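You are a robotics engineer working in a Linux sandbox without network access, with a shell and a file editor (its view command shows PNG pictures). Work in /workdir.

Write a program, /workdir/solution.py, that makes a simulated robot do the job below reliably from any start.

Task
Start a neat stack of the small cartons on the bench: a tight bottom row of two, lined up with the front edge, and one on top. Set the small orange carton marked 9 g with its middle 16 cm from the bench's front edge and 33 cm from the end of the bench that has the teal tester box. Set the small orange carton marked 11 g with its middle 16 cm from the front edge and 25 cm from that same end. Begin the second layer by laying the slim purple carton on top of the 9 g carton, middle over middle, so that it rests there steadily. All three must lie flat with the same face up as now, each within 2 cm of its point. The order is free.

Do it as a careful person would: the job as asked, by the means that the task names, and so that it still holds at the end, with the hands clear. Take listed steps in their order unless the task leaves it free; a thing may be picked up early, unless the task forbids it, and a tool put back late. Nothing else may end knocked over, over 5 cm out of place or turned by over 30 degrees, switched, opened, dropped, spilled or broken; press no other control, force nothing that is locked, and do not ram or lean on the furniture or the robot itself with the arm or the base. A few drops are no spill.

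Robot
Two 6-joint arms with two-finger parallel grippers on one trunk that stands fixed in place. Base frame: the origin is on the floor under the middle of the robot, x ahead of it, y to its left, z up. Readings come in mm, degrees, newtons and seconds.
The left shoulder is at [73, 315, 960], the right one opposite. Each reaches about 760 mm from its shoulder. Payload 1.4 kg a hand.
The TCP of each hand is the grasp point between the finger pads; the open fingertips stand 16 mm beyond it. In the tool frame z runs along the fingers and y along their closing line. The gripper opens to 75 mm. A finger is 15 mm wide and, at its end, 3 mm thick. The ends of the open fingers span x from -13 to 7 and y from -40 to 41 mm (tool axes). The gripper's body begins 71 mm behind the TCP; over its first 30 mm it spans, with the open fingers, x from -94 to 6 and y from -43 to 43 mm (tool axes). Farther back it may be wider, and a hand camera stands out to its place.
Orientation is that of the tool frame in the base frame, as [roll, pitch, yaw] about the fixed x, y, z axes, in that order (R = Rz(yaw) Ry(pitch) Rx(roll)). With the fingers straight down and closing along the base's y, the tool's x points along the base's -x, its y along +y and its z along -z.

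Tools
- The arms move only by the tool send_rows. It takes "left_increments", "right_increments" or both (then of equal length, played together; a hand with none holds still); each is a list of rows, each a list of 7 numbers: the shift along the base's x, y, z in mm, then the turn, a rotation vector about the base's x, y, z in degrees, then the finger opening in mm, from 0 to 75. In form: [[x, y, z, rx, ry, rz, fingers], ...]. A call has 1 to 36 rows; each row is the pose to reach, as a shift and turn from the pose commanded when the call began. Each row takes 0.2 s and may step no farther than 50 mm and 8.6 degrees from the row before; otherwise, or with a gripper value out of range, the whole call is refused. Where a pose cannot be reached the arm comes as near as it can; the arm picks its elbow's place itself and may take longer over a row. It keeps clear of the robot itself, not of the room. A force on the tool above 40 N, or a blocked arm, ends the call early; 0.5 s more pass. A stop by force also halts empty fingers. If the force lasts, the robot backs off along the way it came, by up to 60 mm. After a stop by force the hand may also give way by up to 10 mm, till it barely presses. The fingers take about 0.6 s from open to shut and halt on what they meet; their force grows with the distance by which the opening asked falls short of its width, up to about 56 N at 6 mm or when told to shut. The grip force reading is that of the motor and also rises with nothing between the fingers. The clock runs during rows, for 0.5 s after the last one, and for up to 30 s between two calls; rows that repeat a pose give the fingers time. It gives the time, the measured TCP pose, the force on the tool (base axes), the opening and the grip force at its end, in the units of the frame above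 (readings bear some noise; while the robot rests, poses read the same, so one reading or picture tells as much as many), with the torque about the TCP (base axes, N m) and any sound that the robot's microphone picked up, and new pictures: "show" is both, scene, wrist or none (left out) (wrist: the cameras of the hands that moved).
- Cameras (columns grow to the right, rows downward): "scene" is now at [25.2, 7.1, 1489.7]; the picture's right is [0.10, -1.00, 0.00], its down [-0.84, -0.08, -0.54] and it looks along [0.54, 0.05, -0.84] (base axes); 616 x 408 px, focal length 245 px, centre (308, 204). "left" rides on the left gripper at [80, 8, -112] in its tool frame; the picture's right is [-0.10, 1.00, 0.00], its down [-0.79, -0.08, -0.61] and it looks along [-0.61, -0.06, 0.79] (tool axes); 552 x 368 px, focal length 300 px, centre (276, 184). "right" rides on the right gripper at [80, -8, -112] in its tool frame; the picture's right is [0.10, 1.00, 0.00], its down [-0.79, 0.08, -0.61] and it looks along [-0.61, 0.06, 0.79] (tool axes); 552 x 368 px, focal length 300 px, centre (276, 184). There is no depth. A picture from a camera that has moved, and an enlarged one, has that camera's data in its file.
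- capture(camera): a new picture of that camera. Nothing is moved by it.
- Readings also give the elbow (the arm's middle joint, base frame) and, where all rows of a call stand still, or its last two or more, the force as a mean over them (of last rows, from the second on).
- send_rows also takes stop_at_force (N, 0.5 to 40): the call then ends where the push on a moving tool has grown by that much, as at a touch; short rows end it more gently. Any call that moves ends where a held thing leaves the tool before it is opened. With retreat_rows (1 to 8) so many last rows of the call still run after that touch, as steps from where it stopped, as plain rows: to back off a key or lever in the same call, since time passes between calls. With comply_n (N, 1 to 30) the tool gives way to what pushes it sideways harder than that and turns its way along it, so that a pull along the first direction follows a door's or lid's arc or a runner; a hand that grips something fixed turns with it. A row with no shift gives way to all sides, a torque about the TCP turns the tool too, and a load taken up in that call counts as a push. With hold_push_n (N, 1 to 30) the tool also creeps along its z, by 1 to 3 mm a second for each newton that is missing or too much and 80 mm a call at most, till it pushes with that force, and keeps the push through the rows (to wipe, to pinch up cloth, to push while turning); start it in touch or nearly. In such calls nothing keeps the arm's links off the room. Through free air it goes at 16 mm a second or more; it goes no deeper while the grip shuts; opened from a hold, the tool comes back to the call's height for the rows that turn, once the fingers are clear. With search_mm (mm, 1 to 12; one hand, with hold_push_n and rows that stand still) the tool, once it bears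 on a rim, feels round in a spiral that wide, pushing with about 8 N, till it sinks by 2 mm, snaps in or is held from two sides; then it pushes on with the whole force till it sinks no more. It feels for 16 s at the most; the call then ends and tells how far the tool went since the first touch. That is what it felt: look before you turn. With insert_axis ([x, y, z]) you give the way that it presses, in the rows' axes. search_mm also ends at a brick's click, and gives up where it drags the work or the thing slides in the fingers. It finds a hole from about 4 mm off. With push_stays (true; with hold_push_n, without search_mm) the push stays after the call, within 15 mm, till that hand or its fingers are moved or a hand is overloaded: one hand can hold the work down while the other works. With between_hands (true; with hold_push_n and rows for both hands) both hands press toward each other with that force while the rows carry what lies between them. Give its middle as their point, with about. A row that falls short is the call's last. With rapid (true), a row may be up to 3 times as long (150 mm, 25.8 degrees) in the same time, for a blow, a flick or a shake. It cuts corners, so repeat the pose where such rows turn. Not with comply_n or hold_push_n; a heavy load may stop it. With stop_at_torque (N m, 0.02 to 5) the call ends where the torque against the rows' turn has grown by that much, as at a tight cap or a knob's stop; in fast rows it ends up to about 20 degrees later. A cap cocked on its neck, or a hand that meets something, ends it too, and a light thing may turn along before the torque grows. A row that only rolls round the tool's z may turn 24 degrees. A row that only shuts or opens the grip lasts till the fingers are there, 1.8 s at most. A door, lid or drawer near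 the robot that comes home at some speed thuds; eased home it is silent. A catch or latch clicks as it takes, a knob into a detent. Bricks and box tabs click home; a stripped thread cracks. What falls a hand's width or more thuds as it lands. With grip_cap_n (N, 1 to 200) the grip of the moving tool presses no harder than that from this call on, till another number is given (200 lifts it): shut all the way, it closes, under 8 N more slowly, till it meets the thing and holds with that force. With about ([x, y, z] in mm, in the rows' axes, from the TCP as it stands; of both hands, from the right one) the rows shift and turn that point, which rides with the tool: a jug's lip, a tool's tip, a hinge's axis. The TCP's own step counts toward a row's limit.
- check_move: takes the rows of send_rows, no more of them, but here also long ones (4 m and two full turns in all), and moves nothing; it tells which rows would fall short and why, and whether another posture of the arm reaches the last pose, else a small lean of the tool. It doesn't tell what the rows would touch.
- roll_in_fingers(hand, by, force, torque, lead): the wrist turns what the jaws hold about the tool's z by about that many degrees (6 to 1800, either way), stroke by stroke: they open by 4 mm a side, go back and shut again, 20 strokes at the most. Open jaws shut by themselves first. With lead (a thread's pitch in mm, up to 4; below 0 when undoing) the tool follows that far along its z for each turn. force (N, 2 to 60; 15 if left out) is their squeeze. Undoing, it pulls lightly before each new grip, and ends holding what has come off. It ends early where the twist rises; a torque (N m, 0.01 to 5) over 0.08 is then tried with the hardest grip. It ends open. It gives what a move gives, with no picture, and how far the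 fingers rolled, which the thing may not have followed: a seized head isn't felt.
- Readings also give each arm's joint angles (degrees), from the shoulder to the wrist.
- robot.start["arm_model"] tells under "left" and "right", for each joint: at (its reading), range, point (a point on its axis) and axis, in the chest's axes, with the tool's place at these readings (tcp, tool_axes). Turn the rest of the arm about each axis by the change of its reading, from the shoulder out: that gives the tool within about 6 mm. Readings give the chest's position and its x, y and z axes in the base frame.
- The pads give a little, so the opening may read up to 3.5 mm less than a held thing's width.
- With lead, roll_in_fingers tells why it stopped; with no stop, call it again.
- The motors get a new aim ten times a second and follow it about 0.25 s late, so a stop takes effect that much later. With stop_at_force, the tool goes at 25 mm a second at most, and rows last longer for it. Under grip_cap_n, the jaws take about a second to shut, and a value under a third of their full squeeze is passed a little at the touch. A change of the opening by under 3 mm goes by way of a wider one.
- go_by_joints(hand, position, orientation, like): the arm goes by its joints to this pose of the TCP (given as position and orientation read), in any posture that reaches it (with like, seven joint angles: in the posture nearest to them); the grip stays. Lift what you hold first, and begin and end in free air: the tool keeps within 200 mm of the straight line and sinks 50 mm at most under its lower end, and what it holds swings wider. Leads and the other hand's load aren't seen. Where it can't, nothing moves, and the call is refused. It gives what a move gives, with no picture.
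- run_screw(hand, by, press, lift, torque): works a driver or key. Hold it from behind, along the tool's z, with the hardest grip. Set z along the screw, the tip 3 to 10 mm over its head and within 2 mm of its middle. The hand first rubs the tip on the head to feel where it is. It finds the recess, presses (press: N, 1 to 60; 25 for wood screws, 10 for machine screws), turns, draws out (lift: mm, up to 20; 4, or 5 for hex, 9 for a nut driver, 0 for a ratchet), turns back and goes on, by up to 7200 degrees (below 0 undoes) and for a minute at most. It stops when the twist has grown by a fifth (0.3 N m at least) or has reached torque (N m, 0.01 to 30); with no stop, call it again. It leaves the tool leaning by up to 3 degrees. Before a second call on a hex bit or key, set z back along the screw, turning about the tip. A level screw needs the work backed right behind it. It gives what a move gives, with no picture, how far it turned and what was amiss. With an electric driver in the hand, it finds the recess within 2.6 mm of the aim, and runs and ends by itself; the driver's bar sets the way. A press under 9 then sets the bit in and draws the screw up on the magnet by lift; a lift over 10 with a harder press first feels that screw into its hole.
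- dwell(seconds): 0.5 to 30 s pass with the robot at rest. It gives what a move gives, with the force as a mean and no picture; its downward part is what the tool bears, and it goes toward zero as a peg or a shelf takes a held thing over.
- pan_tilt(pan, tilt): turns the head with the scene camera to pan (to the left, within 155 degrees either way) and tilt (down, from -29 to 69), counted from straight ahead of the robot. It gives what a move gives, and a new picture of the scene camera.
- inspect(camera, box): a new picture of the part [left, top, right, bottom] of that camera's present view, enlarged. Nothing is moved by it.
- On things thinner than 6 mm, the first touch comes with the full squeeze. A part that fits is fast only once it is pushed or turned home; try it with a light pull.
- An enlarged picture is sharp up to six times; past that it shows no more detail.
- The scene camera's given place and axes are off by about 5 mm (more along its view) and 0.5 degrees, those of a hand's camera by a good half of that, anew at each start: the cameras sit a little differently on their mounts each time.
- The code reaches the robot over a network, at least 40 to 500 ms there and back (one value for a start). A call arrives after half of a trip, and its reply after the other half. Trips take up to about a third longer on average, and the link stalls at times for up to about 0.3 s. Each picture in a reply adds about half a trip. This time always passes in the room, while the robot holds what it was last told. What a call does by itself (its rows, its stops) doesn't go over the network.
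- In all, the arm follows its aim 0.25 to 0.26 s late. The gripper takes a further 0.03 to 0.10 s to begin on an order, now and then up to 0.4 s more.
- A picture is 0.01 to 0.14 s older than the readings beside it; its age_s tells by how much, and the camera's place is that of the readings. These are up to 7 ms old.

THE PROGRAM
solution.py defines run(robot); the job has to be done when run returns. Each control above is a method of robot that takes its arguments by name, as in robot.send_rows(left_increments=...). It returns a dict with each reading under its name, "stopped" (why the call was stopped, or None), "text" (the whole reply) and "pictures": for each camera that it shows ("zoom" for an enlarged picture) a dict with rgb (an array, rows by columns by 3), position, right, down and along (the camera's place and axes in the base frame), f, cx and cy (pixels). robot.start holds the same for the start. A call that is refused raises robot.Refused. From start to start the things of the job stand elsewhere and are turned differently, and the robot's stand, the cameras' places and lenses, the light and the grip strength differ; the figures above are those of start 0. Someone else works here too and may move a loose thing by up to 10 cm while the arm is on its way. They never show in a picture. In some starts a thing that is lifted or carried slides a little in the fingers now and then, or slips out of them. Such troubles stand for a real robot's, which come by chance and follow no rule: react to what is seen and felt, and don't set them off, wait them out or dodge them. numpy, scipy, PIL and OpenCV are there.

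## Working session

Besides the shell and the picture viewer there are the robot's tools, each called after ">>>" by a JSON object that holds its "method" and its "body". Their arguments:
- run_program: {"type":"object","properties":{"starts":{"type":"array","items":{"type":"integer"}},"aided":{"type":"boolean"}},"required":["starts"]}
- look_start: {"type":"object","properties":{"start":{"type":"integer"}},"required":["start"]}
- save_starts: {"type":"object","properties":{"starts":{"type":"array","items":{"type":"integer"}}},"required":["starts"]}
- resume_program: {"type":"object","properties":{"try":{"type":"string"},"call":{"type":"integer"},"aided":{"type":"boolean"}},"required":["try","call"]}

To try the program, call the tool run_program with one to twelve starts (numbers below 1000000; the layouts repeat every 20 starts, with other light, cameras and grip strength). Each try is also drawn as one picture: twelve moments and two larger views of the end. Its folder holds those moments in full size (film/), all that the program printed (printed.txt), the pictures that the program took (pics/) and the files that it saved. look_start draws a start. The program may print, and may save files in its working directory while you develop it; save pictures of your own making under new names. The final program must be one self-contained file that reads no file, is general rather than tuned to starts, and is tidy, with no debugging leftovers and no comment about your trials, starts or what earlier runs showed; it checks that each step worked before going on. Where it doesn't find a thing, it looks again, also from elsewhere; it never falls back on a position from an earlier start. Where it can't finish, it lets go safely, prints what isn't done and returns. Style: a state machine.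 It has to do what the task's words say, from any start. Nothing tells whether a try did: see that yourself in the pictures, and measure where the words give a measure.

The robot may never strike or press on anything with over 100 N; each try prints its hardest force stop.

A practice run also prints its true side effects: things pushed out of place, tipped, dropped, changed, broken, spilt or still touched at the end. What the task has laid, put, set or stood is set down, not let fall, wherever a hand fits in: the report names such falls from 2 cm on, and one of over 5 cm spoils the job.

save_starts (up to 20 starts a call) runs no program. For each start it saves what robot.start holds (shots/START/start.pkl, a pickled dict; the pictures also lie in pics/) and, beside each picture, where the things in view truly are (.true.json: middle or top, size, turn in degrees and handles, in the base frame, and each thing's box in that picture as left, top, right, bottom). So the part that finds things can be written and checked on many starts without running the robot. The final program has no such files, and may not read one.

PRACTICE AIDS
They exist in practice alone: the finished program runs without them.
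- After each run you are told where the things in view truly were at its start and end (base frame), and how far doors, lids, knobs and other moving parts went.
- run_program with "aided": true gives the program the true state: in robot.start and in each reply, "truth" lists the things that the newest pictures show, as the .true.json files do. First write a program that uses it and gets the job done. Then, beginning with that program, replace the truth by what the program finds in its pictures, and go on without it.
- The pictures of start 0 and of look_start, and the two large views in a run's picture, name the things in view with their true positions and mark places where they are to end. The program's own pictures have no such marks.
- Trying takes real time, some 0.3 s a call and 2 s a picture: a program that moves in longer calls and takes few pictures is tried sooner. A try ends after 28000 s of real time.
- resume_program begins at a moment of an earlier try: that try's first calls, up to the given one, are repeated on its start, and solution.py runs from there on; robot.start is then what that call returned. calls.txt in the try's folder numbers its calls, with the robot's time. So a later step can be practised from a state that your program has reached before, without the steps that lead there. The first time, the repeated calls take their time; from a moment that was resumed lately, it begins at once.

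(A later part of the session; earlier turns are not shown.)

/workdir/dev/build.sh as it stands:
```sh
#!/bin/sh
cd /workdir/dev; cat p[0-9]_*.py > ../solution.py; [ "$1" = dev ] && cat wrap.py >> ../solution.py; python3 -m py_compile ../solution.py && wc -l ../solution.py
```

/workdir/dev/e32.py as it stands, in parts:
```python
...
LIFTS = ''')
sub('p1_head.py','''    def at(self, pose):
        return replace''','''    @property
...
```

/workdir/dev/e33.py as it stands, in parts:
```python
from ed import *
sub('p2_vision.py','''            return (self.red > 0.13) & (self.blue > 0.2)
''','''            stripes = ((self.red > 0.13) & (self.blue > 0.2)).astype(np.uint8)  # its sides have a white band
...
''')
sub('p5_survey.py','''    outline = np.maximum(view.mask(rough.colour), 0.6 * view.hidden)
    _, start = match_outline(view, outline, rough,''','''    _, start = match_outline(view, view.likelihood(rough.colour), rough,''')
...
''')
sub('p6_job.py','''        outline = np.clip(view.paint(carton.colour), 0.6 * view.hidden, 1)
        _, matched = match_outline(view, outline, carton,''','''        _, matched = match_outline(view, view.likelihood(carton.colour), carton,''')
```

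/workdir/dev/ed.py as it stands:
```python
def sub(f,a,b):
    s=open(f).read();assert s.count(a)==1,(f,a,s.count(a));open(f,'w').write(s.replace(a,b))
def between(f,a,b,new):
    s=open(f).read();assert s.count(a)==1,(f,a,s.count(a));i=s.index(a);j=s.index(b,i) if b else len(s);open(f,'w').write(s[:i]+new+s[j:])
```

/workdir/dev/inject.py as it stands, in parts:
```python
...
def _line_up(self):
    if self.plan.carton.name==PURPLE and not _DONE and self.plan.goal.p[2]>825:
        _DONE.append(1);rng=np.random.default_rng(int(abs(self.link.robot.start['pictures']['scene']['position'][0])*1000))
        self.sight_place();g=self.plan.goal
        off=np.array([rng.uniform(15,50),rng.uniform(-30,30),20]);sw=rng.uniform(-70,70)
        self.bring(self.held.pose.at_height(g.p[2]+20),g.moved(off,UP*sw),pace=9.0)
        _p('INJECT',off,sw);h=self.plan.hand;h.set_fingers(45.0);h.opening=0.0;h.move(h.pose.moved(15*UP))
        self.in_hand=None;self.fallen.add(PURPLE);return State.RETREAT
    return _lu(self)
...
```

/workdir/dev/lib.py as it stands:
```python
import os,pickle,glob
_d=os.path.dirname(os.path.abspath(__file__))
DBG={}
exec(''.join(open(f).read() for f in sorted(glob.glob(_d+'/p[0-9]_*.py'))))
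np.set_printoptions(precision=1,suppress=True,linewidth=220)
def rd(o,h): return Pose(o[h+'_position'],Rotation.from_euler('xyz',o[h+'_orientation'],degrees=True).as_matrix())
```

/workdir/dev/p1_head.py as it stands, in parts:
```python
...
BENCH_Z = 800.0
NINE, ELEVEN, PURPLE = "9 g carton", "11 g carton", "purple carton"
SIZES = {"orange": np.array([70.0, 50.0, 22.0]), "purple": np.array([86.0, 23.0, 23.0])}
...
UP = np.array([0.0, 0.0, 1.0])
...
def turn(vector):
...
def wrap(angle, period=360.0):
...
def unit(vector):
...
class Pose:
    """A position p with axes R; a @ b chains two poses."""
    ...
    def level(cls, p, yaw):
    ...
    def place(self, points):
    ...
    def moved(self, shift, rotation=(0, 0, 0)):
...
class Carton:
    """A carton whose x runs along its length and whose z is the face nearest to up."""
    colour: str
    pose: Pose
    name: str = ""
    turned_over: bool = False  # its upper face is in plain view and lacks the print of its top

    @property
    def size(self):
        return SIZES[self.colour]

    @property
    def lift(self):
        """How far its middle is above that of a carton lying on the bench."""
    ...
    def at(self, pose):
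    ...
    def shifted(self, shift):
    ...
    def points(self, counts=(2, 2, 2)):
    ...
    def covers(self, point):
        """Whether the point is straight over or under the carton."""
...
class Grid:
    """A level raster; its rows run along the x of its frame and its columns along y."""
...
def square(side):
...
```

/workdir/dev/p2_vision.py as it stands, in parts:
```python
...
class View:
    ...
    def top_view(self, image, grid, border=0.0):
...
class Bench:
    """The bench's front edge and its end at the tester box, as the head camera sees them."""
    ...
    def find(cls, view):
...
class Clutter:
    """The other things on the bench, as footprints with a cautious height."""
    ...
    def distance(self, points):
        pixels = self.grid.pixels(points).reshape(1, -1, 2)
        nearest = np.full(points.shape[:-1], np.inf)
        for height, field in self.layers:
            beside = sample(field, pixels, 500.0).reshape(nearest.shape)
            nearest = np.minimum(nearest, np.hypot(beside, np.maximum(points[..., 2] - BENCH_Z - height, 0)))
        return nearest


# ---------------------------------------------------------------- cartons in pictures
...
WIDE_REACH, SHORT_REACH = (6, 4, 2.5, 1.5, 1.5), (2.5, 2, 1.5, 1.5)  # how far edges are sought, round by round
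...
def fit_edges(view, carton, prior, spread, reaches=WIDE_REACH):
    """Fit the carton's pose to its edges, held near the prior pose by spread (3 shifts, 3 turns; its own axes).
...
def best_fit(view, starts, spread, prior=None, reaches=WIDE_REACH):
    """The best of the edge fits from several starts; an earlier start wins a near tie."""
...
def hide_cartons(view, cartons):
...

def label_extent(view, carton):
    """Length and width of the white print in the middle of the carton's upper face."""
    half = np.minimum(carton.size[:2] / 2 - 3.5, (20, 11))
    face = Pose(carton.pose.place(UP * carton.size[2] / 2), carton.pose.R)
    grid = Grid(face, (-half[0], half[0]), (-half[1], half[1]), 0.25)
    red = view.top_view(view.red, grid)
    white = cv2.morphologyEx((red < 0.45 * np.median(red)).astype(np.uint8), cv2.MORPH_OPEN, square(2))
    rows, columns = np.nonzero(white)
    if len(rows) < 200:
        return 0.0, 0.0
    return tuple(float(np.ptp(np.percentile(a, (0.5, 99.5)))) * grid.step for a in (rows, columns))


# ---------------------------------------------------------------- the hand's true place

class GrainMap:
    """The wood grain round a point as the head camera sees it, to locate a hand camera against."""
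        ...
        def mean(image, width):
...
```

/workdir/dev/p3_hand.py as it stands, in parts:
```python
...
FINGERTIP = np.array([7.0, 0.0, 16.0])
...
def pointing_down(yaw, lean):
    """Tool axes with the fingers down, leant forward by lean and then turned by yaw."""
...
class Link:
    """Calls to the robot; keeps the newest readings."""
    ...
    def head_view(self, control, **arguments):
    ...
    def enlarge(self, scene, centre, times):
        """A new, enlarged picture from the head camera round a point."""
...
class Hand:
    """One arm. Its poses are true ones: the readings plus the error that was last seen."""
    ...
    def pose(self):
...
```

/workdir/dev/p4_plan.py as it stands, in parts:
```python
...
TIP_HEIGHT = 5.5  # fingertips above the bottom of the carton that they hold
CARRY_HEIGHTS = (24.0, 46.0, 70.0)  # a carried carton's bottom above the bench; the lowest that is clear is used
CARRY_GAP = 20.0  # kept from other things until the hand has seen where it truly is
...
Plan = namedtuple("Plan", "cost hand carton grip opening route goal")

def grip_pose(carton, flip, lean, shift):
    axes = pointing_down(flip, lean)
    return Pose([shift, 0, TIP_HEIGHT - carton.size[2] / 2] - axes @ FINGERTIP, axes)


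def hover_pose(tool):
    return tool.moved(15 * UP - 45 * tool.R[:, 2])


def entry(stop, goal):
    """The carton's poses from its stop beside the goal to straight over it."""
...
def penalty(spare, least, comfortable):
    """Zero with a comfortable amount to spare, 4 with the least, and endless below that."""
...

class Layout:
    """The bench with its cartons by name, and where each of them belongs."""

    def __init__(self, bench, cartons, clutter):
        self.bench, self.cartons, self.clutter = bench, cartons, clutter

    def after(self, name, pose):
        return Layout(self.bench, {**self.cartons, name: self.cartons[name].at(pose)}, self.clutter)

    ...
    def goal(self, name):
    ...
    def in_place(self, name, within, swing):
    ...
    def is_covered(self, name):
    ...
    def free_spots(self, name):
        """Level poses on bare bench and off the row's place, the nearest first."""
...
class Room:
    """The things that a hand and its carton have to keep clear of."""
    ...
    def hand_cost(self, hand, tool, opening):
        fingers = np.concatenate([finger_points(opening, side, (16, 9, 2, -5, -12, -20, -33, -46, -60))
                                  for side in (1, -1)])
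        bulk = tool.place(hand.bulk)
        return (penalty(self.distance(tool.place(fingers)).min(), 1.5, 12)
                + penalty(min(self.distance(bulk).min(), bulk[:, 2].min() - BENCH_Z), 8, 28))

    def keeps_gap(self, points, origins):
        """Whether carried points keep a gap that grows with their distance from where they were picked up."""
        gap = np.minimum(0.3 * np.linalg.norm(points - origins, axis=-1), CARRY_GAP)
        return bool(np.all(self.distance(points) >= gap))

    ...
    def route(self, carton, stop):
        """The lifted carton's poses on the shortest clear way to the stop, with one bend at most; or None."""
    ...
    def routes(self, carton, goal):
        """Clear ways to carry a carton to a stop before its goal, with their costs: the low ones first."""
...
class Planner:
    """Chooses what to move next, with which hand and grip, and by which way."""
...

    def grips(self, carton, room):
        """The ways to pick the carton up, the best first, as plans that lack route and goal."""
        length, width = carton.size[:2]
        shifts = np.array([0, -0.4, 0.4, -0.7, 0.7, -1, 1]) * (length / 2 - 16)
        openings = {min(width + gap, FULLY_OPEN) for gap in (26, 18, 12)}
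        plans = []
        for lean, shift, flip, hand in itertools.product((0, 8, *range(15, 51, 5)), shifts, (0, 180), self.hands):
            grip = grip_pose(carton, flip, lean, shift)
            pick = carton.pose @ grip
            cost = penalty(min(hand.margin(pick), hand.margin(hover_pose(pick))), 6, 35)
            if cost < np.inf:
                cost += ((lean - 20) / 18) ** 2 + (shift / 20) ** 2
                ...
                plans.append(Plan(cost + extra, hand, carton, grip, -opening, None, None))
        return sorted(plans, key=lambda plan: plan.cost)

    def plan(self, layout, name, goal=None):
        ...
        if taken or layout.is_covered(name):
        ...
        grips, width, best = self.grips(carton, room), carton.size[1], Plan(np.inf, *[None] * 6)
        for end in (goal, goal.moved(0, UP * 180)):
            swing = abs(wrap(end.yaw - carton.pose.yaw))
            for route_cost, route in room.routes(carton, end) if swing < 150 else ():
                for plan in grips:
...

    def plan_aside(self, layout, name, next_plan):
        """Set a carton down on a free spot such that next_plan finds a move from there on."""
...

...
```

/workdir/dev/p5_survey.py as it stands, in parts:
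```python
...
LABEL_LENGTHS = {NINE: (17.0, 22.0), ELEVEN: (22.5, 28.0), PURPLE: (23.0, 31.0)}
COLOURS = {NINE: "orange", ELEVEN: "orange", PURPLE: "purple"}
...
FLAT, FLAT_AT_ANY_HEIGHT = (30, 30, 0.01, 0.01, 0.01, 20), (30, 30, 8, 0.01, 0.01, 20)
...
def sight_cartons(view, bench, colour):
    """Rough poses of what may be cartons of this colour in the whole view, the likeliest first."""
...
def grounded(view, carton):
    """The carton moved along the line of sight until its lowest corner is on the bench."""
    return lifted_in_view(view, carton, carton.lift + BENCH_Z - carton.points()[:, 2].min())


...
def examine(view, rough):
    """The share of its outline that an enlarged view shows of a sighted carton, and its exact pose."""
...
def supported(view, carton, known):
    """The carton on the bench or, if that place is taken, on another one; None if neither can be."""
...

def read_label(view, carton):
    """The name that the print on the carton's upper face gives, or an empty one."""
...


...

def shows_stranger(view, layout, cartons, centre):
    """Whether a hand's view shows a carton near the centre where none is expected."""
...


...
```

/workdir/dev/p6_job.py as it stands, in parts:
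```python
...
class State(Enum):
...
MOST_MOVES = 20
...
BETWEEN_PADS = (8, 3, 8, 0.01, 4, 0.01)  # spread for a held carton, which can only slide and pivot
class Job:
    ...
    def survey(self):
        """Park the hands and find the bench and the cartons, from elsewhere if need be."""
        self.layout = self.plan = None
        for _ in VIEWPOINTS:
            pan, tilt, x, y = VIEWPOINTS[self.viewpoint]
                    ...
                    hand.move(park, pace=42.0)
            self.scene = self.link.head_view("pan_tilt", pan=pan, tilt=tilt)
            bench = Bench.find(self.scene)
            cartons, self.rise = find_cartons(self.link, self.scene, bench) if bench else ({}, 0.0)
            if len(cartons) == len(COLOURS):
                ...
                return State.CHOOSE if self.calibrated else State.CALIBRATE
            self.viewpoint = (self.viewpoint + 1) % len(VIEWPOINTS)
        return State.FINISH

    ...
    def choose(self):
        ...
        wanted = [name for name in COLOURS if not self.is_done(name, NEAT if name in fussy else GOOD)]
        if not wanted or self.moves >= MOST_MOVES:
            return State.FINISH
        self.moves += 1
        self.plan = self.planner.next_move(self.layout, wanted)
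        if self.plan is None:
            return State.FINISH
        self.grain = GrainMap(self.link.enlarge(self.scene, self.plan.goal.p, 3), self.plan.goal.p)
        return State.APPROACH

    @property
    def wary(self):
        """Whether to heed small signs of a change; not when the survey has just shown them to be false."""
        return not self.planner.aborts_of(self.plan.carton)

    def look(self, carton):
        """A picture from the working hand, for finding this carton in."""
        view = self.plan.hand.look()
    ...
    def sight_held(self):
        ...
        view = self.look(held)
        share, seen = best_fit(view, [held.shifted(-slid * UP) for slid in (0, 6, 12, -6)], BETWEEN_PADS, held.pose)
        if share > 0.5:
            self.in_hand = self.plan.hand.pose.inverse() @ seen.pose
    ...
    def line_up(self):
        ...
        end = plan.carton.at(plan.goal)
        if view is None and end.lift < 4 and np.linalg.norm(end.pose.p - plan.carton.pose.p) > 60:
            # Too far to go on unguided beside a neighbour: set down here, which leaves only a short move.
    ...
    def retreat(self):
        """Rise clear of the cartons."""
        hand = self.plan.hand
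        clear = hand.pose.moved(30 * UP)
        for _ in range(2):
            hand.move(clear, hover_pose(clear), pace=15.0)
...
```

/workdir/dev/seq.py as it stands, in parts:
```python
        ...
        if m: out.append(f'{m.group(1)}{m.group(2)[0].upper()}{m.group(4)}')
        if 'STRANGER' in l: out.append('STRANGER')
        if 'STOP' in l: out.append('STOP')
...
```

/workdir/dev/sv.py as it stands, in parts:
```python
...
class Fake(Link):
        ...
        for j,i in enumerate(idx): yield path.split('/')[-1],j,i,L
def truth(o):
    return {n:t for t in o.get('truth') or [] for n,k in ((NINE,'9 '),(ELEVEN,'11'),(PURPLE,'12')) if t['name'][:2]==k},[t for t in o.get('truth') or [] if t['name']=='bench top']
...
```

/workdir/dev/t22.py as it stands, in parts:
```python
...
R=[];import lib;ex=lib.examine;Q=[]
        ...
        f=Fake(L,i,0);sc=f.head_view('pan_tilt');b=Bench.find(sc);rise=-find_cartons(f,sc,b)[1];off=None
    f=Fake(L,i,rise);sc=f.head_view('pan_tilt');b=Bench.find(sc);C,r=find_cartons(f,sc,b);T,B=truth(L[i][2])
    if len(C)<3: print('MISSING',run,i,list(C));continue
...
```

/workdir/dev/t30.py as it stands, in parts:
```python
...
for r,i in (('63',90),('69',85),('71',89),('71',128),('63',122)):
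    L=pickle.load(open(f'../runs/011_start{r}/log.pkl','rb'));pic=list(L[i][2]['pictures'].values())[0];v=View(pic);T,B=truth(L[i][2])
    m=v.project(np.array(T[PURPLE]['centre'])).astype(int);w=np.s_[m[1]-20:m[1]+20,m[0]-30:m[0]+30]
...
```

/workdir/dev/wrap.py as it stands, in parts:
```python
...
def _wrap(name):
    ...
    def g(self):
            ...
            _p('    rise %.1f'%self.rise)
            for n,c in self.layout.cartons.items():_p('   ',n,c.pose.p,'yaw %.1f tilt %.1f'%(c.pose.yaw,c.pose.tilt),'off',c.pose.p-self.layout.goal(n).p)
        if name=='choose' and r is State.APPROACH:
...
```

```bash
cd /workdir/dev; cat > e34.py <<'EOF'
from ed import *
# ---- carton
between('p1_head.py','''    turned_over: bool''','''    @property
    def lift''','''    top_side: int = 0  # 0 with its top up or hidden, else the side (along its y) where the top is thought to be
    crosswise: bool = False  # x runs along its width instead, to grip it by its ends

    @property
    def size(self):
        return SIZES[self.colour][[1, 0, 2] if self.crosswise else [0, 1, 2]]

''')
# ---- print
between('p2_vision.py','def label_extent(','\n\n# ---------------------------------------------------------------- the hand\'s true','''def on_upper_face(carton, half_length, half_width):
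    face = Pose(carton.pose.place(UP * carton.size[2] / 2), carton.pose.R)
    return Grid(face, (-half_length, half_length), (-half_width, half_width), 0.25)


def measure_print(view, carton):
    """The length of the white print in the middle of the carton's upper face, and the side that has less of it."""
    grid = on_upper_face(carton, 20, min(carton.size[1] / 2 - 3.5, 11))
    red = view.top_view(view.red, grid)
    rows, _ = np.nonzero(cv2.morphologyEx((red < 0.45 * np.median(red)).astype(np.uint8), cv2.MORPH_OPEN, square(2)))
    length = np.ptp(np.percentile(rows, (0.5, 99.5))) * grid.step if len(rows) > 200 else 0.0
    return length, 1 if red.mean(0) @ grid.ys > 0 else -1
''')
between('p5_survey.py','def read_label(','def shows_stranger(','''def identify(view, carton):
    """The carton with the name that its upper face gives, or with where its top is if that is another face."""
    if view.top_view(view.hidden, on_upper_face(carton, 14, 8)).max() > 0.5:
        return carton
    length, top_side = measure_print(view, carton)
    for name, (least, most) in LABEL_LENGTHS.items():
        if COLOURS[name] == carton.colour and least < length < most:
            return replace(carton, name=name)
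    return replace(carton, top_side=top_side)


def is_credible(view, carton, share, known):
    """Whether enough of the outline was found: more is asked of a lone, unmarked orange thing."""
    alone = all(carton.distance(other.points((12, 8, 2))).min() > 15 for other in known)
    return share > (0.75 if carton.colour == "orange" and alone and not identify(view, carton).name else 0.5)


def by_name(found, before):
    """The cartons by name. An unread one gets the name that its colour has left, or that lay there before."""
    cartons = {carton.name: carton for carton in found if carton.name}
    for carton in found:
        names = [name for name in COLOURS if COLOURS[name] == carton.colour and name not in cartons]
        if len(names) > 1:
            names = [name for name in names if name in before and before[name].covers(carton.pose.p)]
        if len(names) == 1 and not carton.name:
            cartons[names[0]] = replace(carton, name=names[0])
    return cartons


def find_cartons(link, scene, bench):
    """The cartons that the head camera shows, and how far the bench seems to be above its level."""
    seen, found, rises = [], [], []
    for colour, expected in (("purple", 1), ("orange", 2)):
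        sighted = sight_cartons(scene, bench, colour)[:expected + 2]
        for n, rough in enumerate(sighted):
            known = [carton for _, carton in seen]
            if sum(carton.colour == colour for carton in known) < expected:
                view = link.enlarge(scene, rough.pose.p, 6)
                hide_cartons(view, known + sighted[n + 1:])
                share, carton = examine(view, rough)
                if is_credible(view, carton, share, known):
                    seen.append((view, carton))
    for view, carton in sorted(seen, key=lambda sighting: sighting[1].colour):
        carton = supported(view, carton, found)
        if carton:
            found.append(identify(view, carton))
            if carton.colour == "orange":
                _, floating = fit_edges(view, carton, carton.pose, FLAT_AT_ANY_HEIGHT, SHORT_REACH)
                rises.append(floating.lift - carton.lift)
    return found, np.mean(rises or [0.0])


''')
# ---- planner
sub('p4_plan.py','''CARRY_HEIGHTS =''','''TIPPING_ANGLE = 57.0  # a carton set down on an edge at this angle falls onto its next face
TIPPING_TIP_HEIGHT = 13.0  # a shallower grip for that, as one finger comes to be underneath
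CARRY_HEIGHTS =''')
between('p4_plan.py','def grip_pose(','def hover_pose(','''def grip_pose(carton, flip, lean, shift, tip_height):
    axes = pointing_down(flip, lean)
    return Pose([shift, 0, tip_height - carton.size[2] / 2] - axes @ FINGERTIP, axes)


''')
sub('p4_plan.py','def grips(self, carton, room):','def grips(self, carton, room, tip_height):')
sub('p4_plan.py','grip = grip_pose(carton, flip, lean, shift)','grip = grip_pose(carton, flip, lean, shift, tip_height)')
between('p4_plan.py','''        return sorted(plans, key=lambda plan: plan.cost)''','''        for end in (goal,''','''        return sorted((plan for plan in plans if plan.cost < np.inf), key=lambda plan: plan.cost)

    def plan(self, layout, carton, goal):
        """The best way to bring a carton to the goal (either way round), or None."""
        others, width = layout.others(carton.name), carton.size[1]
        taken = any(other.distance(carton.at(goal).points((12, 8, 3)) + 4 * UP).min() < 2 for other in others)
        if taken or layout.is_covered(carton.name):
            return None
        room = Room(layout.bench, [layout.clutter, *others])
        grips = self.grips(carton, room, TIPPING_TIP_HEIGHT if carton.at(goal).leans else TIP_HEIGHT)
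        best = Plan(np.inf, *[None] * 6)
''')
sub('p4_plan.py','if swing < 150 else ():','if grips and swing < 150 else ():')
between('p4_plan.py','    def plan_aside(',None,'''    def plan_home(self, layout, name):
        return self.plan(layout, layout.cartons[name], layout.goal(name))

    def plan_aside(self, layout, name, next_plan):
        """Set a carton down on a free spot such that next_plan finds a move from there on; by its ends if need be."""
        carton, spots = layout.cartons[name], layout.free_spots(name)[:12]
        for swing, spot in itertools.product((0, 90), spots):
            held = replace(carton, pose=carton.pose @ Pose.level(np.zeros(3), swing), crosswise=swing > 0)
            first = self.plan(layout, held, spot.moved(0, UP * swing))
            if first and next_plan(layout.after(name, spot)):
                return first
        return None

    def plan_tipping(self, layout):
        """If the purple carton has rolled over, set it down on an edge so that it tips toward its top being up."""
        carton = layout.cartons[PURPLE]
        if not carton.top_side:
            return None
        on_edge = Pose(np.zeros(3), turn([carton.top_side * TIPPING_ANGLE, 0, 0]))
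        ends = [carton.at(spot @ on_edge) for spot in layout.free_spots(PURPLE)[:8]]
        return cheapest(self.plan(layout, carton, end.shifted(-end.clearance * UP).pose) for end in ends)

    def next_move(self, layout, wanted):
        """The next move toward having the wanted cartons in place: the row first, then the top."""
        row = [name for name in wanted if name != PURPLE]

        def direct(then):
            return cheapest(self.plan_home(then, name) for name in row or wanted)

        def on_top(then):
            for name in row:
                then = then.after(name, then.goal(name))
            return self.plan_home(then, PURPLE)

        plan = direct(layout)
        if plan and row and layout.cartons[PURPLE].lift < 4 and not on_top(layout):
            return self.plan_aside(layout, PURPLE, on_top) or plan
        for name in sorted(layout.cartons, key=lambda name: (name != PURPLE, name not in wanted)):
            plan = plan or self.plan_aside(layout, name, direct)
        return plan


''')
sub('p4_plan.py','''class Layout:''','''def cheapest(plans):
    return min(filter(None, plans), key=lambda plan: plan.cost, default=None)


class Layout:''')
sub('p1_head.py','''    @property
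    def leans''','''    @property
    def clearance(self):
        """How far its lowest corner is above the bench."""
        return self.points()[:, 2].min() - BENCH_Z

    @property
    def leans''')
sub('p5_survey.py','carton.lift + BENCH_Z - carton.points()[:, 2].min())','carton.lift - carton.clearance)')
# ---- job
between('p6_job.py','''            cartons, self.rise = find''','''            self.viewpoint = (self''','''            found, self.rise = find_cartons(self.link, self.scene, bench) if bench else ([], 0.0)
            cartons = by_name(found, before)
            if len(cartons) == len(COLOURS):
                self.layout = Layout(bench, cartons, Clutter(self.scene, bench, cartons.values()))
                self.turned_over = {name for name, carton in cartons.items() if carton.top_side
                                    or (name in self.turned_over and self.layout.is_covered(name))}
                return State.CHOOSE if self.calibrated else State.CALIBRATE
''')
sub('p6_job.py','''        self.layout = self.plan = None
        for _ in VIEW''','''        before = self.layout.cartons if self.layout else {}
        self.layout = self.plan = None
        for _ in VIEW''')
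between('p6_job.py','''        if not wanted or self.moves''','''        self.grain = GrainMap''','''        self.moves += 1
        self.plan = self.planner.plan_tipping(self.layout)
        if wanted and not self.plan:
            self.plan = self.planner.next_move(self.layout, wanted)
        if not self.plan or self.moves > MOST_MOVES:
            return State.FINISH
''')
sub('p6_job.py','''        share, seen = best_fit(view, [held.shifted(-slid * UP) for slid in (0, 6, 12, -6)], BETWEEN_PADS, held.pose)
''','''        starts = [held.shifted(-slid * held.pose.R[:, 2]) for slid in (0, 6, 12, -6)]
        share, seen = best_fit(view, starts, BETWEEN_PADS, held.pose)
''')
sub('p6_job.py','''        """Rise clear of the cartons."""
        hand = self.plan.hand
        clear = hand.pose.moved(30 * UP)
''','''        """Rise clear of the cartons, at first along the pads."""
        hand = self.plan.hand
        closing = hand.pose.R[:, 1]
        clear = hand.pose.moved(30 * unit(UP - closing * closing[2]))
''')
sub('p6_job.py','if view is None and end.lift < 4 and','if view is None and end.clearance < 4 and')
sub('sv.py','def truth(o):','''def fc(f,sc,b):
    found,r=find_cartons(f,sc,b);return by_name(found,{}),r
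def truth(o):''')
sub('t22.py','C,r=find_cartons(f,sc,b)','C,r=fc(f,sc,b)')
EOF
PYTHONPATH=. python3 e34.py; cat > t31.py <<'EOF'
from sv import *
import time,types
def show(p):
    if p is None:return 'NONE'
    tool=p.carton.pose@p.grip;lean=np.degrees(np.arccos(-p.grip.R[2,2]))
    return f"{p.carton.name[:2]}{'X' if p.carton.crosswise else ''} {p.hand.name[0]} c{p.cost:.1f} L{lean:.0f} s{(p.grip.place(FINGERTIP))[0]:.0f} o{p.opening:.0f} h{p.route[0].p[2]-811:.0f} goal{p.goal.p.round()} t{p.goal.tilt:.0f}"
for r,i in (('60',88),('64',80),('66',86),('63',90),('63',128),('69',85),('65',101),('71',89),('71',128)):
    L=pickle.load(open(f'../runs/011_start{r}/log.pkl','rb'));j=[n for n,x in enumerate(L) if x[0]=='pan_tilt'][0]
    f=Fake(L,j,0);sc=f.head_view('pan_tilt');rise=-find_cartons(f,sc,Bench.find(sc))[1]
    f=Fake(L,i,rise);sc=f.head_view('pan_tilt');b=Bench.find(sc);C,_=fc(f,sc,b)
    print(r,i,f.far,{n[:2]:(c.pose.p.round().tolist(),round(c.pose.yaw),round(c.pose.tilt),c.top_side) for n,c in C.items()})
    if len(C)<3:continue
    link=Link(types.SimpleNamespace(start=L[0][2]));P=Planner([Hand(link,h) for h in('left','right')]);Y=Layout(b,C,Clutter(sc,b,C.values()))
    for k in range(6):
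        t0=time.time();w=[n for n in C if not Y.in_place(n,8,5)];p=P.plan_tipping(Y)
        if w and not p:p=P.next_move(Y,w)
        if p is None:print('    end',w);break
        print('    ',show(p),'%.1fs'%(time.time()-t0));g=p.goal
        if p.carton.crosswise:g=g.moved(0,UP*90)
        if g.tilt>10:Y.cartons[PURPLE].top_side=0;g=Pose.level([*g.p[:2],811.5],g.yaw)
        Y=Y.after(p.carton.name,g)
EOF
python3 t31.py
```

```text
60 88 1 {'11': ([456.0, -3.0, 811.0], -90, 0, 0), '9 ': ([454.0, 75.0, 811.0], 89, 0, 0), 'pu': ([500.0, 90.0, 823.0], 65, 27, 0)}
     pu r c6.7 L50 s-19 o49 h24 goal[454.  75. 834.] t0 0.3s
    end []
64 80 1 {'9 ': ([452.0, 20.0, 811.0], -90, 0, 0), '11': ([452.0, -55.0, 811.0], -90, 0, 0), 'pu': ([500.0, -15.0, 826.0], 45, 20, 0)}
     pu r c7.8 L40 s11 o49 h46 goal[452.  20. 834.] t0 0.5s
    end []
66 86 0 {'11': ([459.0, -101.0, 811.0], -90, 0, 0), '9 ': ([457.0, -24.0, 811.0], -89, 0, 0), 'pu': ([513.0, -27.0, 824.0], 33, 17, 0)}
     pu r c7.3 L35 s0 o49 h46 goal[457. -24. 834.] t0 0.4s
    end []
63 90 18 {'9 ': ([402.0, -19.0, 811.0], 90, 0, 0), '11': ([401.0, -96.0, 811.0], 89, 0, 0), 'pu': ([471.0, -51.0, 812.0], 82, 0, -1)}
     pu r c4.0 L15 s0 o49 h24 goal[ 483. -258.  816.] t57 12.5s
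     pu r c4.2 L20 s0 o49 h24 goal[402. -19. 834.] t0 1.8s
    end []
63 128 0 {'11': ([398.0, -98.0, 811.0], 89, 0, 0), '9 ': ([400.0, -18.0, 811.0], 90, 0, 0), 'pu': ([400.0, -19.0, 834.0], -90, 0, 1)}
     pu r c8.5 L15 s-11 o49 h46 goal[ 401. -257.  816.] t57 10.6s
     pu r c4.3 L20 s0 o49 h24 goal[400. -18. 834.] t0 1.2s
    end []
69 85 0 {'11': ([467.0, -55.0, 811.0], -90, 0, 0), '9 ': ([468.0, 22.0, 811.0], -91, 0, 0), 'pu': ([524.0, 22.0, 812.0], -83, 0, 1)}
     pu l c9.5 L25 s-19 o35 h24 goal[470. 204. 816.] t57 11.6s
     pu l c3.9 L20 s0 o49 h24 goal[468.  22. 834.] t0 1.4s
    end []
65 101 1 {'11': ([461.0, -52.0, 811.0], -89, 0, 0), '9 ': ([462.0, 26.0, 811.0], 90, 0, 0), 'pu': ([506.0, 35.0, 812.0], -81, 0, 0)}
    end ['purple carton']
71 89 0 {'11': ([462.0, -99.0, 811.0], -90, 0, 0), '9 ': ([462.0, -20.0, 811.0], -90, 0, 0), 'pu': ([526.0, -29.0, 812.0], -80, 0, 1)}
     pu l c13.8 L25 s-27 o41 h24 goal[464. 161. 816.] t57 12.2s
     pu l c4.0 L25 s0 o49 h24 goal[462. -20. 834.] t0 1.5s
    end []
71 128 1 {'11': ([462.0, -99.0, 811.0], 90, 0, 0), '9 ': ([465.0, -21.0, 811.0], 89, 0, 0), 'pu': ([466.0, -17.0, 834.0], -90, 0, 1)}
     pu r c9.0 L25 s0 o49 h46 goal[ 382. -198.  816.] t57 9.9s
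     pu r c4.7 L20 s0 o49 h24 goal[465. -21. 834.] t0 1.0s
    end []
```

```bash
cd /workdir/dev; cat > e35.py <<'EOF'
from ed import *
sub('p2_vision.py','''        return nearest

''','''        return nearest - self.grid.step

''')
between('p4_plan.py','''        bulk = tool.place(hand.bulk)''','''    def keeps_gap''','''        gap, bulk = self.distance(tool.place(fingers)).min(), tool.place(hand.bulk)
        wedging = 4 * penalty(gap, -1.5, 1.5)  # as a last resort the tapered fingers may nudge a carton aside
        return (penalty(gap, -1.5, 14) + wedging
                + penalty(min(self.distance(bulk).min(), bulk[:, 2].min() - BENCH_Z), 8, 28))

''')
sub('p4_plan.py','for gap in (26, 18, 12)}','for gap in (26, 18, 12, 7)}')
between('p4_plan.py','    def plan(self, layout, carton, goal):','    def next_move(','''    def best_plan(self, room, grips, goal):
        """The cheapest grip and route that bring the carton to the goal, either way round; or None."""
        carton, best = grips[0].carton, Plan(np.inf, *[None] * 6)
        width = carton.size[1]
        for end in (goal, goal.moved(0, UP * 180)):
            swing = abs(wrap(end.yaw - carton.pose.yaw))
            for route_cost, route in room.routes(carton, end) if swing < 150 else ():
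                for plan in grips:
                    hand, cost = plan.hand, plan.cost + route_cost + swing / 180
                    if cost >= best.cost:
                        break
                    put, *carried = (pose @ plan.grip for pose in (end, *route[::2], *entry(route[-1], end)[::2]))
                    cost += penalty(min(map(hand.margin, (put, *carried))), 6, 35)
                    if cost < best.cost:
                        cost += room.hand_cost(hand, put, width + 12)
                        cost += max(room.hand_cost(hand, tool, width) for tool in carried)
                    if cost < best.cost:
                        best = plan._replace(cost=cost, route=route, goal=end)
        return best if best.hand else None

    def plans(self, layout, carton, goals, tip_height=TIP_HEIGHT):
        """For each goal in turn, the best way to bring the carton there, or None."""
        others = layout.others(carton.name)
        room = Room(layout.bench, [layout.clutter, *others])
        grips = [] if layout.is_covered(carton.name) else self.grips(carton, room, tip_height)
        for goal in goals:
            taken = any(other.distance(carton.at(goal).points((12, 8, 3)) + 4 * UP).min() < 2 for other in others)
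            yield self.best_plan(room, grips, goal) if grips and not taken else None

    def plan_home(self, layout, name):
        return cheapest(self.plans(layout, layout.cartons[name], [layout.goal(name)]))

    def plan_aside(self, layout, name, next_plan):
        """Set a carton down on a free spot such that next_plan finds a move from there on; by its ends if need be."""
        carton, spots = layout.cartons[name], layout.free_spots(name)[:12]
        for swing in (0, 90):
            quarter = Pose.level(np.zeros(3), swing)
            held = replace(carton, pose=carton.pose @ quarter, crosswise=swing > 0)
            for spot, plan in zip(spots, self.plans(layout, held, [spot @ quarter for spot in spots])):
                if plan and next_plan(layout.after(name, spot)):
                    return plan
        return None

    def plan_tipping(self, layout):
        """If the purple carton has rolled over, set it down on an edge so that it tips toward its top being up."""
        carton = layout.cartons[PURPLE]
        if not carton.top_side:
            return None
        on_edge = Pose(np.zeros(3), turn([carton.top_side * TIPPING_ANGLE, 0, 0]))
        ends = [carton.at(spot @ on_edge) for spot in layout.free_spots(PURPLE)[:8]]
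        goals = [end.pose.moved(-end.clearance * UP) for end in ends]
        return cheapest(self.plans(layout, carton, goals, TIPPING_TIP_HEIGHT))

''')
EOF
PYTHONPATH=. python3 e35.py; python3 t31.py | grep -v "^[0-9]"; python3 t9.py | cut -c1-190
```

```text
     pu r c6.5 L50 s-19 o49 h24 goal[454.  75. 834.] t0 0.4s
    end []
     pu r c7.5 L40 s11 o49 h46 goal[452.  20. 834.] t0 0.6s
    end []
     pu r c7.0 L35 s0 o49 h46 goal[457. -24. 834.] t0 0.3s
    end []
     pu r c4.0 L15 s0 o49 h24 goal[ 483. -258.  816.] t57 10.5s
     pu r c3.8 L20 s0 o49 h24 goal[402. -19. 834.] t0 2.0s
    end []
     pu r c8.5 L15 s-11 o49 h46 goal[ 401. -257.  816.] t57 9.5s
     pu r c4.0 L20 s0 o49 h24 goal[400. -18. 834.] t0 1.3s
    end []
     pu l c9.1 L25 s-19 o41 h24 goal[470. 204. 816.] t57 6.9s
     pu l c3.6 L20 s0 o49 h24 goal[468.  22. 834.] t0 1.0s
    end []
     pu l c9.8 L30 s27 o30 h24 goal[462.  26. 834.] t0 0.6s
    end []
     pu l c13.8 L25 s-27 o41 h24 goal[464. 161. 816.] t57 8.6s
     pu l c3.7 L25 s0 o49 h24 goal[462. -20. 834.] t0 1.4s
    end []
     pu r c9.0 L25 s0 o49 h46 goal[ 382. -198.  816.] t57 10.3s
     pu r c4.3 L20 s0 o49 h24 goal[465. -21. 834.] t0 1.1s
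    end []
 0 | 11 r c0.9 L20 s0 h24 st0,0 b0,0 m124 | 9  l c2.4 L20 s0 h24 st-0,17 b0,0 m148 | pu l c3.7 L35 s0 h24 st62,-0 b0,0 m41 3.1s
 1 | 11 r c1.2 L25 s0 h24 st0,0 b0,0 m118 | 9  l c1.5 L30 s0 h24 st-3,16 b0,0 m143 | pu r c5.4 L40 s0 h24 st90,-110 b0,0 m47 4.7s
 2 | 9  l c1.3 L20 s0 h24 st0,0 b0,0 m156 | 11 r c1.7 L20 s0 h24 st0,-18 b-30,0 m152 | pu r c4.1 L25 s0 h24 st62,-124 b0,0 m74 5.0s
 3 | 11 r c1.1 L20 s0 h24 st0,0 b0,0 m166 | 9  l c1.9 L20 s0 h24 st-1,12 b0,0 m160 | pu r c3.3 L20 s0 h24 st62,-0 b0,0 m75 5.4s
 4 | 9  l c1.5 L20 s0 h24 st0,0 b0,0 m172 | 11 r c2.0 L20 s0 h24 st0,-18 b-30,0 m154 | pu r c3.6 L30 s0 h24 st75,-69 b0,0 m53 4.4s
 5 | 11 r c1.0 L20 s0 h24 st0,0 b0,-30 m119 | 9  l c1.6 L20 s0 h24 st0,18 b0,0 m155 | pu r c3.7 L30 s0 h24 st80,-66 b0,0 m40 3.5s
 6 | 11 r c1.2 L20 s0 h24 st0,0 b-30,0 m166 | 9  l c1.8 L20 s0 h24 st0,18 b0,0 m168 | pu r c4.0 L20 s0 h24 st65,-128 b0,0 m68 6.1s
 7 | 11 r c0.9 L20 s0 h24 st0,0 b0,0 m169 | 9  l c1.9 L20 s0 h24 st-2,12 b0,0 m135 | pu r c3.2 L25 s0 h24 st79,-43 b0,0 m54 4.2s
 8 | 9  l c0.9 L20 s0 h24 st0,0 b0,0 m89 | 11 r c1.9 L35 s0 h24 st-6,-15 b0,0 m163 | pu r c6.6 L45 s-11 h24 st89,-97 b0,0 m41 3.7s
 9 | 9  l c1.1 L20 s0 h24 st0,0 b0,0 m135 | 11 r c1.6 L20 s0 h24 st-2,-17 b0,0 m176 | pu r c4.2 L25 s0 h24 st81,-121 b0,0 m49 5.4s
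10 | 11 r c1.0 L20 s0 h24 st0,0 b0,0 m171 | 9  l c1.4 L20 s0 h24 st-2,14 b0,0 m155 | pu r c3.7 L30 s-11 h24 st79,-37 b0,0 m38 4.3s
11 | 11 r c1.0 L20 s0 h24 st0,0 b0,-30 m156 | 9  l c1.9 L25 s0 h24 st0,18 b0,0 m174 | pu r c3.4 L25 s0 h24 st77,-63 b0,0 m48 4.7s
12 | 9  l c1.2 L20 s0 h24 st0,0 b0,0 m149 | 11 r c1.5 L20 s0 h24 st0,-16 b0,0 m151 | pu r c4.3 L30 s0 h24 st88,-86 b0,0 m35 5.3s
13 | 9  l c1.1 L20 s0 h24 st0,0 b0,0 m183 | 11 r c7.6 L15 s0 h46 st0,0 b0,-0 m174 | pu r c4.2 L30 s0 h24 st62,-0 b60,0 m156 7.4s
14 | 11 r c1.0 L25 s0 h24 st0,0 b0,0 m103 | 9  l c1.6 L30 s0 h24 st0,18 b0,0 m149 | pu r c6.7 L45 s-19 h24 st84,-25 b0,0 m35 3.0s
15 | 11 r c0.9 L20 s0 h24 st0,0 b0,0 m136 | 9  l c2.1 L20 s0 h24 st-1,14 b0,0 m182 | pu r c4.0 L35 s0 h24 st80,-34 b0,0 m35 3.5s
16 | 9  l c1.3 L20 s0 h24 st0,0 b0,0 m115 | 11 r c1.9 L35 s0 h24 st0,-18 b-30,0 m105 | pu l c5.6 L45 s-11 h24 st83,-66 b0,0 m44 3.5s
17 | 9  r c0.8 L20 s0 h24 st0,0 b0,-0 m45 | 11 r c5.8 L20 s0 h46 st0,0 b0,0 m168 | pu r c4.0 L20 s0 h24 st-62,0 b-60,-60 m146 7.7s
18 | 11 r c0.9 L20 s0 h24 st0,0 b0,0 m145 | 9  l c1.6 L20 s0 h24 st0,18 b0,0 m161 | pu r c3.1 L20 s0 h24 st62,-0 b0,0 m70 4.9s
19 | 11 r c0.9 L20 s0 h24 st0,0 b0,0 m123 | 9  l c1.4 L20 s0 h24 st-0,15 b0,0 m144 | pu r c3.8 L30 s0 h24 st80,-69 b0,0 m43 3.5s
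263.9547318623283 252.33372780367196 73.94689672210235 [ -44.    -0.  -166.3] [ 90.   13.7 -13.8] 20.008499795197036
```

```bash
cd /workdir/dev; sed -i 's/sw=rng.uniform(-70,70)/sw=rng.uniform(-60,25)/' inject.py; sed -i "s/_p('   ',n,c.pose.p,'yaw %.1f tilt %.1f'%(c.pose.yaw,c.pose.tilt)/_p('   ',n,c.pose.p,'yaw %.1f tilt %.1f side %d'%(c.pose.yaw,c.pose.tilt,c.top_side)/; s/ goal{p.goal.p} {p.goal.yaw:.0f}\")/ goal{p.goal.p} {p.goal.yaw:.0f}\"+' TIPPING'*bool(p.goal.tilt>10)+' CROSSWISE'*p.carton.crosswise)/" wrap.py; sed -i "s/        if 'STRANGER' in l/        for w in('TIPPING','CROSSWISE','INJECT'):\n            if w in l: out.append(w)\n        if 'STRANGER' in l/" seq.py; ./build.sh dev; cat inject.py >> ../solution.py
```

```text
1565 ../solution.py
```

>>> {"method": "run_program", "body": {"starts": [60,63,64,65,69,71], "aided": true}}

```text
start 60: the program ran to its end; ended at 204 s after 121 calls; force stops 0; side effects: none; picture: runs/012_start60/film.png
truly, at the start (base frame, mm): 9 g roller box middle [452.0, 423.0, 811.0], turned 180.0 degrees; bench top top [700.0, 550.0, 800.0], turned 180.0 degrees; 11 g roller box middle [426.0, -72.0, 811.0], turned 180.0 degrees; 12 mm spark plug box middle [594.0, 64.0, 811.0], turned 180.0 degrees; sundries drawer middle [493.0, 68.0, 679.0], slid to 0.0 (shut 0.0, open 330.0); plugs drawer middle [493.0, 550.0, 679.0], slid to 0.0 (shut 0.0, open 330.0)
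truly, at the end (base frame, mm): 9 g roller box middle [458.0, 76.0, 811.0], turned 90.0 degrees; bench top top [700.0, 550.0, 800.0], turned 180.0 degrees; 11 g roller box middle [462.0, -3.0, 811.0], turned -91.0 degrees; 12 mm spark plug box middle [458.0, 77.0, 833.0], turned 90.0 degrees
truly, parts that move: sundries drawer slides from 0 (shut) to 330 (open) mm: 0 at the start, 0 to 0 on the way, 0 at the end; plugs drawer slides from 0 (shut) to 330 (open) mm: 0 at the start, 0 to 0 on the way, 0 at the end; test button slides from 0 (shut) to 4 (open) mm: -0 at the start, -0 to -0 on the way, -0 at the end
Done: the three cartons are stacked.

start 63: the program ran to its end; ended at 222 s after 116 calls; force stops 0; side effects: none; picture: runs/012_start63/film.png
truly, at the start (base frame, mm): 9 g roller box middle [397.0, 228.0, 811.0], turned 180.0 degrees; bench top top [650.0, 450.0, 800.0], turned 180.0 degrees; 11 g roller box middle [401.0, -215.0, 811.0], turned 180.0 degrees; 12 mm spark plug box middle [519.0, -141.0, 811.0], turned 180.0 degrees; sundries drawer middle [443.0, -32.0, 679.0], slid to 0.0 (shut 0.0, open 330.0); indicator bulb middle [650.0, -140.0, 832.0], turned 180.0 degrees; indicator bulb middle [650.0, -175.0, 832.0], turned 180.0 degrees; bulb rack middle [650.0, -194.0, 812.0], turned 180.0 degrees
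truly, at the end (base frame, mm): 9 g roller box middle [408.0, -19.0, 811.0], turned 90.0 degrees; bench top top [650.0, 450.0, 800.0], turned 180.0 degrees; 11 g roller box middle [409.0, -98.0, 811.0], turned -90.0 degrees; 12 mm spark plug box middle [408.0, -19.0, 833.0], turned -90.0 degrees; plugs drawer middle [443.0, 450.0, 679.0], slid to 0.0 (shut 0.0, open 330.0)
truly, parts that move: sundries drawer slides from 0 (shut) to 330 (open) mm: 0 at the start, 0 to 0 on the way, 0 at the end; plugs drawer slides from 0 (shut) to 330 (open) mm: 0 at the start, 0 to 0 on the way, 0 at the end
Done: the three cartons are stacked.

start 64: the program ran to its end; ended at 192 s after 114 calls; force stops 0; side effects: none; picture: runs/012_start64/film.png
truly, at the start (base frame, mm): 9 g roller box middle [439.0, 220.0, 811.0], turned 180.0 degrees; bench top top [700.0, 500.0, 800.0], turned 180.0 degrees; 11 g roller box middle [436.0, -152.0, 811.0], turned 180.0 degrees; 12 mm spark plug box middle [548.0, -51.0, 811.0], turned 180.0 degrees; sundries drawer middle [493.0, 18.0, 679.0], slid to 0.0 (shut 0.0, open 330.0); plugs drawer middle [493.0, 500.0, 679.0], slid to 0.0 (shut 0.0, open 330.0); blackened bulb middle [700.0, -106.0, 832.0], turned 180.0 degrees; indicator bulb middle [700.0, -71.0, 832.0], turned 180.0 degrees; bulb rack middle [700.0, -89.0, 812.0], turned 180.0 degrees; indicator bulb middle [700.0, -36.0, 832.0], turned 180.0 degrees
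truly, at the end (base frame, mm): 9 g roller box middle [458.0, 28.0, 811.0], turned 90.0 degrees; bench top top [700.0, 500.0, 800.0], turned 180.0 degrees; 11 g roller box middle [457.0, -50.0, 811.0], turned -89.0 degrees; 12 mm spark plug box middle [456.0, 29.0, 833.0], turned -89.0 degrees; plugs drawer middle [493.0, 500.0, 679.0], slid to 0.0 (shut 0.0, open 330.0)
truly, parts that move: sundries drawer slides from 0 (shut) to 330 (open) mm: 0 at the start, 0 to 0 on the way, 0 at the end; plugs drawer slides from 0 (shut) to 330 (open) mm: 0 at the start, 0 to 0 on the way, 0 at the end; tester power switch turns from -12 (shut) to 12 (open) degrees: -12 at the start, -12 to -12 on the way, -12 at the end; test button slides from 0 (shut) to 4 (open) mm: -0 at the start, -0 to -0 on the way, -0 at the end
Done: the three cartons are stacked.

start 65: the program ran to its end; ended at 252 s after 128 calls; force stops 0; side effects: none; picture: runs/012_start65/film.png
truly, at the start (base frame, mm): 9 g roller box middle [456.0, 215.0, 811.0], turned -180.0 degrees; bench top top [700.0, 500.0, 800.0], turned -180.0 degrees; 11 g roller box middle [474.0, -150.0, 811.0], turned -180.0 degrees; 12 mm spark plug box middle [567.0, -58.0, 811.0], turned -180.0 degrees; sundries drawer middle [493.0, 19.0, 679.0], slid to 0.0 (shut 0.0, open 330.0); plugs drawer middle [493.0, 500.0, 679.0], slid to 0.0 (shut 0.0, open 330.0); indicator bulb middle [700.0, -105.0, 832.0], turned 180.0 degrees; indicator bulb middle [700.0, -70.0, 832.0], turned -180.0 degrees; bulb rack middle [700.0, -124.0, 812.0], turned -180.0 degrees
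truly, at the end (base frame, mm): 9 g roller box middle [458.0, 25.0, 811.0], turned 89.0 degrees; bench top top [700.0, 500.0, 800.0], turned -180.0 degrees; 11 g roller box middle [459.0, -52.0, 811.0], turned -90.0 degrees; 12 mm spark plug box middle [458.0, 24.0, 833.0], turned -90.0 degrees
truly, parts that move: sundries drawer slides from 0 (shut) to 330 (open) mm: 0 at the start, 0 to 0 on the way, 0 at the end; plugs drawer slides from 0 (shut) to 330 (open) mm: 0 at the start, 0 to 0 on the way, 0 at the end; tester power switch turns from -12 (shut) to 12 (open) degrees: -12 at the start, -12 to -12 on the way, -12 at the end; test button slides from 0 (shut) to 4 (open) mm: -0 at the start, -0 to -0 on the way, -0 at the end
Done: the three cartons are stacked.

start 69: the program ran to its end; ended at 179 s after 98 calls; force stops 0; side effects: none; picture: runs/012_start69/film.png
truly, at the start (base frame, mm): 9 g roller box middle [452.0, 140.0, 811.0], turned 180.0 degrees; bench top top [700.0, 500.0, 800.0], turned 180.0 degrees; 11 g roller box middle [435.0, -224.0, 811.0], turned 180.0 degrees; 12 mm spark plug box middle [568.0, -132.0, 811.0], turned 180.0 degrees; plugs drawer middle [493.0, 500.0, 679.0], slid to 0.0 (shut 0.0, open 330.0); sundries drawer middle [493.0, 18.0, 679.0], slid to 0.0 (shut 0.0, open 330.0); blackened bulb middle [700.0, -165.0, 832.0], turned 180.0 degrees; indicator bulb middle [700.0, -130.0, 832.0], turned 180.0 degrees; indicator bulb middle [700.0, -95.0, 832.0], turned 180.0 degrees; bulb rack middle [700.0, -148.0, 812.0], turned 180.0 degrees
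truly, at the end (base frame, mm): 9 g roller box middle [459.0, 29.0, 811.0], turned 90.0 degrees; bench top top [700.0, 500.0, 800.0], turned 180.0 degrees; 11 g roller box middle [458.0, -52.0, 811.0], turned -90.0 degrees; 12 mm spark plug box middle [498.0, 21.0, 811.0], turned -93.0 degrees
truly, parts that move: plugs drawer slides from 0 (shut) to 330 (open) mm: 0 at the start, 0 to 0 on the way, 0 at the end; sundries drawer slides from 0 (shut) to 330 (open) mm: 0 at the start, 0 to 0 on the way, 0 at the end; tester power switch turns from -12 (shut) to 12 (open) degrees: -12 at the start, -12 to -12 on the way, -12 at the end; test button slides from 0 (shut) to 4 (open) mm: -0 at the start, -0 to -0 on the way, -0 at the end
Not done: the three cartons were not seen in their places.

start 71: the program ran to its end; ended at 189 s after 97 calls; force stops 0; side effects: none; picture: runs/012_start71/film.png
truly, at the start (base frame, mm): 9 g roller box middle [435.0, 212.0, 811.0], turned 180.0 degrees; bench top top [700.0, 450.0, 800.0], turned 180.0 degrees; 11 g roller box middle [448.0, -190.0, 811.0], turned 180.0 degrees; 12 mm spark plug box middle [556.0, -99.0, 811.0], turned 180.0 degrees; sundries drawer middle [493.0, -32.0, 679.0], slid to 0.0 (shut 0.0, open 330.0); blackened bulb middle [700.0, -182.0, 832.0], turned 180.0 degrees; indicator bulb middle [700.0, -147.0, 832.0], turned 180.0 degrees; indicator bulb middle [700.0, -112.0, 832.0], turned 180.0 degrees; bulb rack middle [700.0, -165.0, 812.0], turned 180.0 degrees
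truly, at the end (base frame, mm): 9 g roller box middle [459.0, -23.0, 811.0], turned 90.0 degrees; bench top top [700.0, 450.0, 800.0], turned 180.0 degrees; 11 g roller box middle [460.0, -104.0, 811.0], turned -90.0 degrees; 12 mm spark plug box middle [500.0, -46.0, 811.0], turned -86.0 degrees
truly, parts that move: sundries drawer slides from 0 (shut) to 330 (open) mm: 0 at the start, 0 to 0 on the way, 0 at the end; plugs drawer slides from 0 (shut) to 330 (open) mm: 0 at the start, 0 to 0 on the way, 0 at the end; tester power switch turns from -12 (shut) to 12 (open) degrees: -12 at the start, -12 to -12 on the way, -12 at the end; test button slides from 0 (shut) to 4 (open) mm: -0 at the start, -0 to -0 on the way, -0 at the end
Not done: the purple carton is not set in its place; the purple carton does not have its top up.
```

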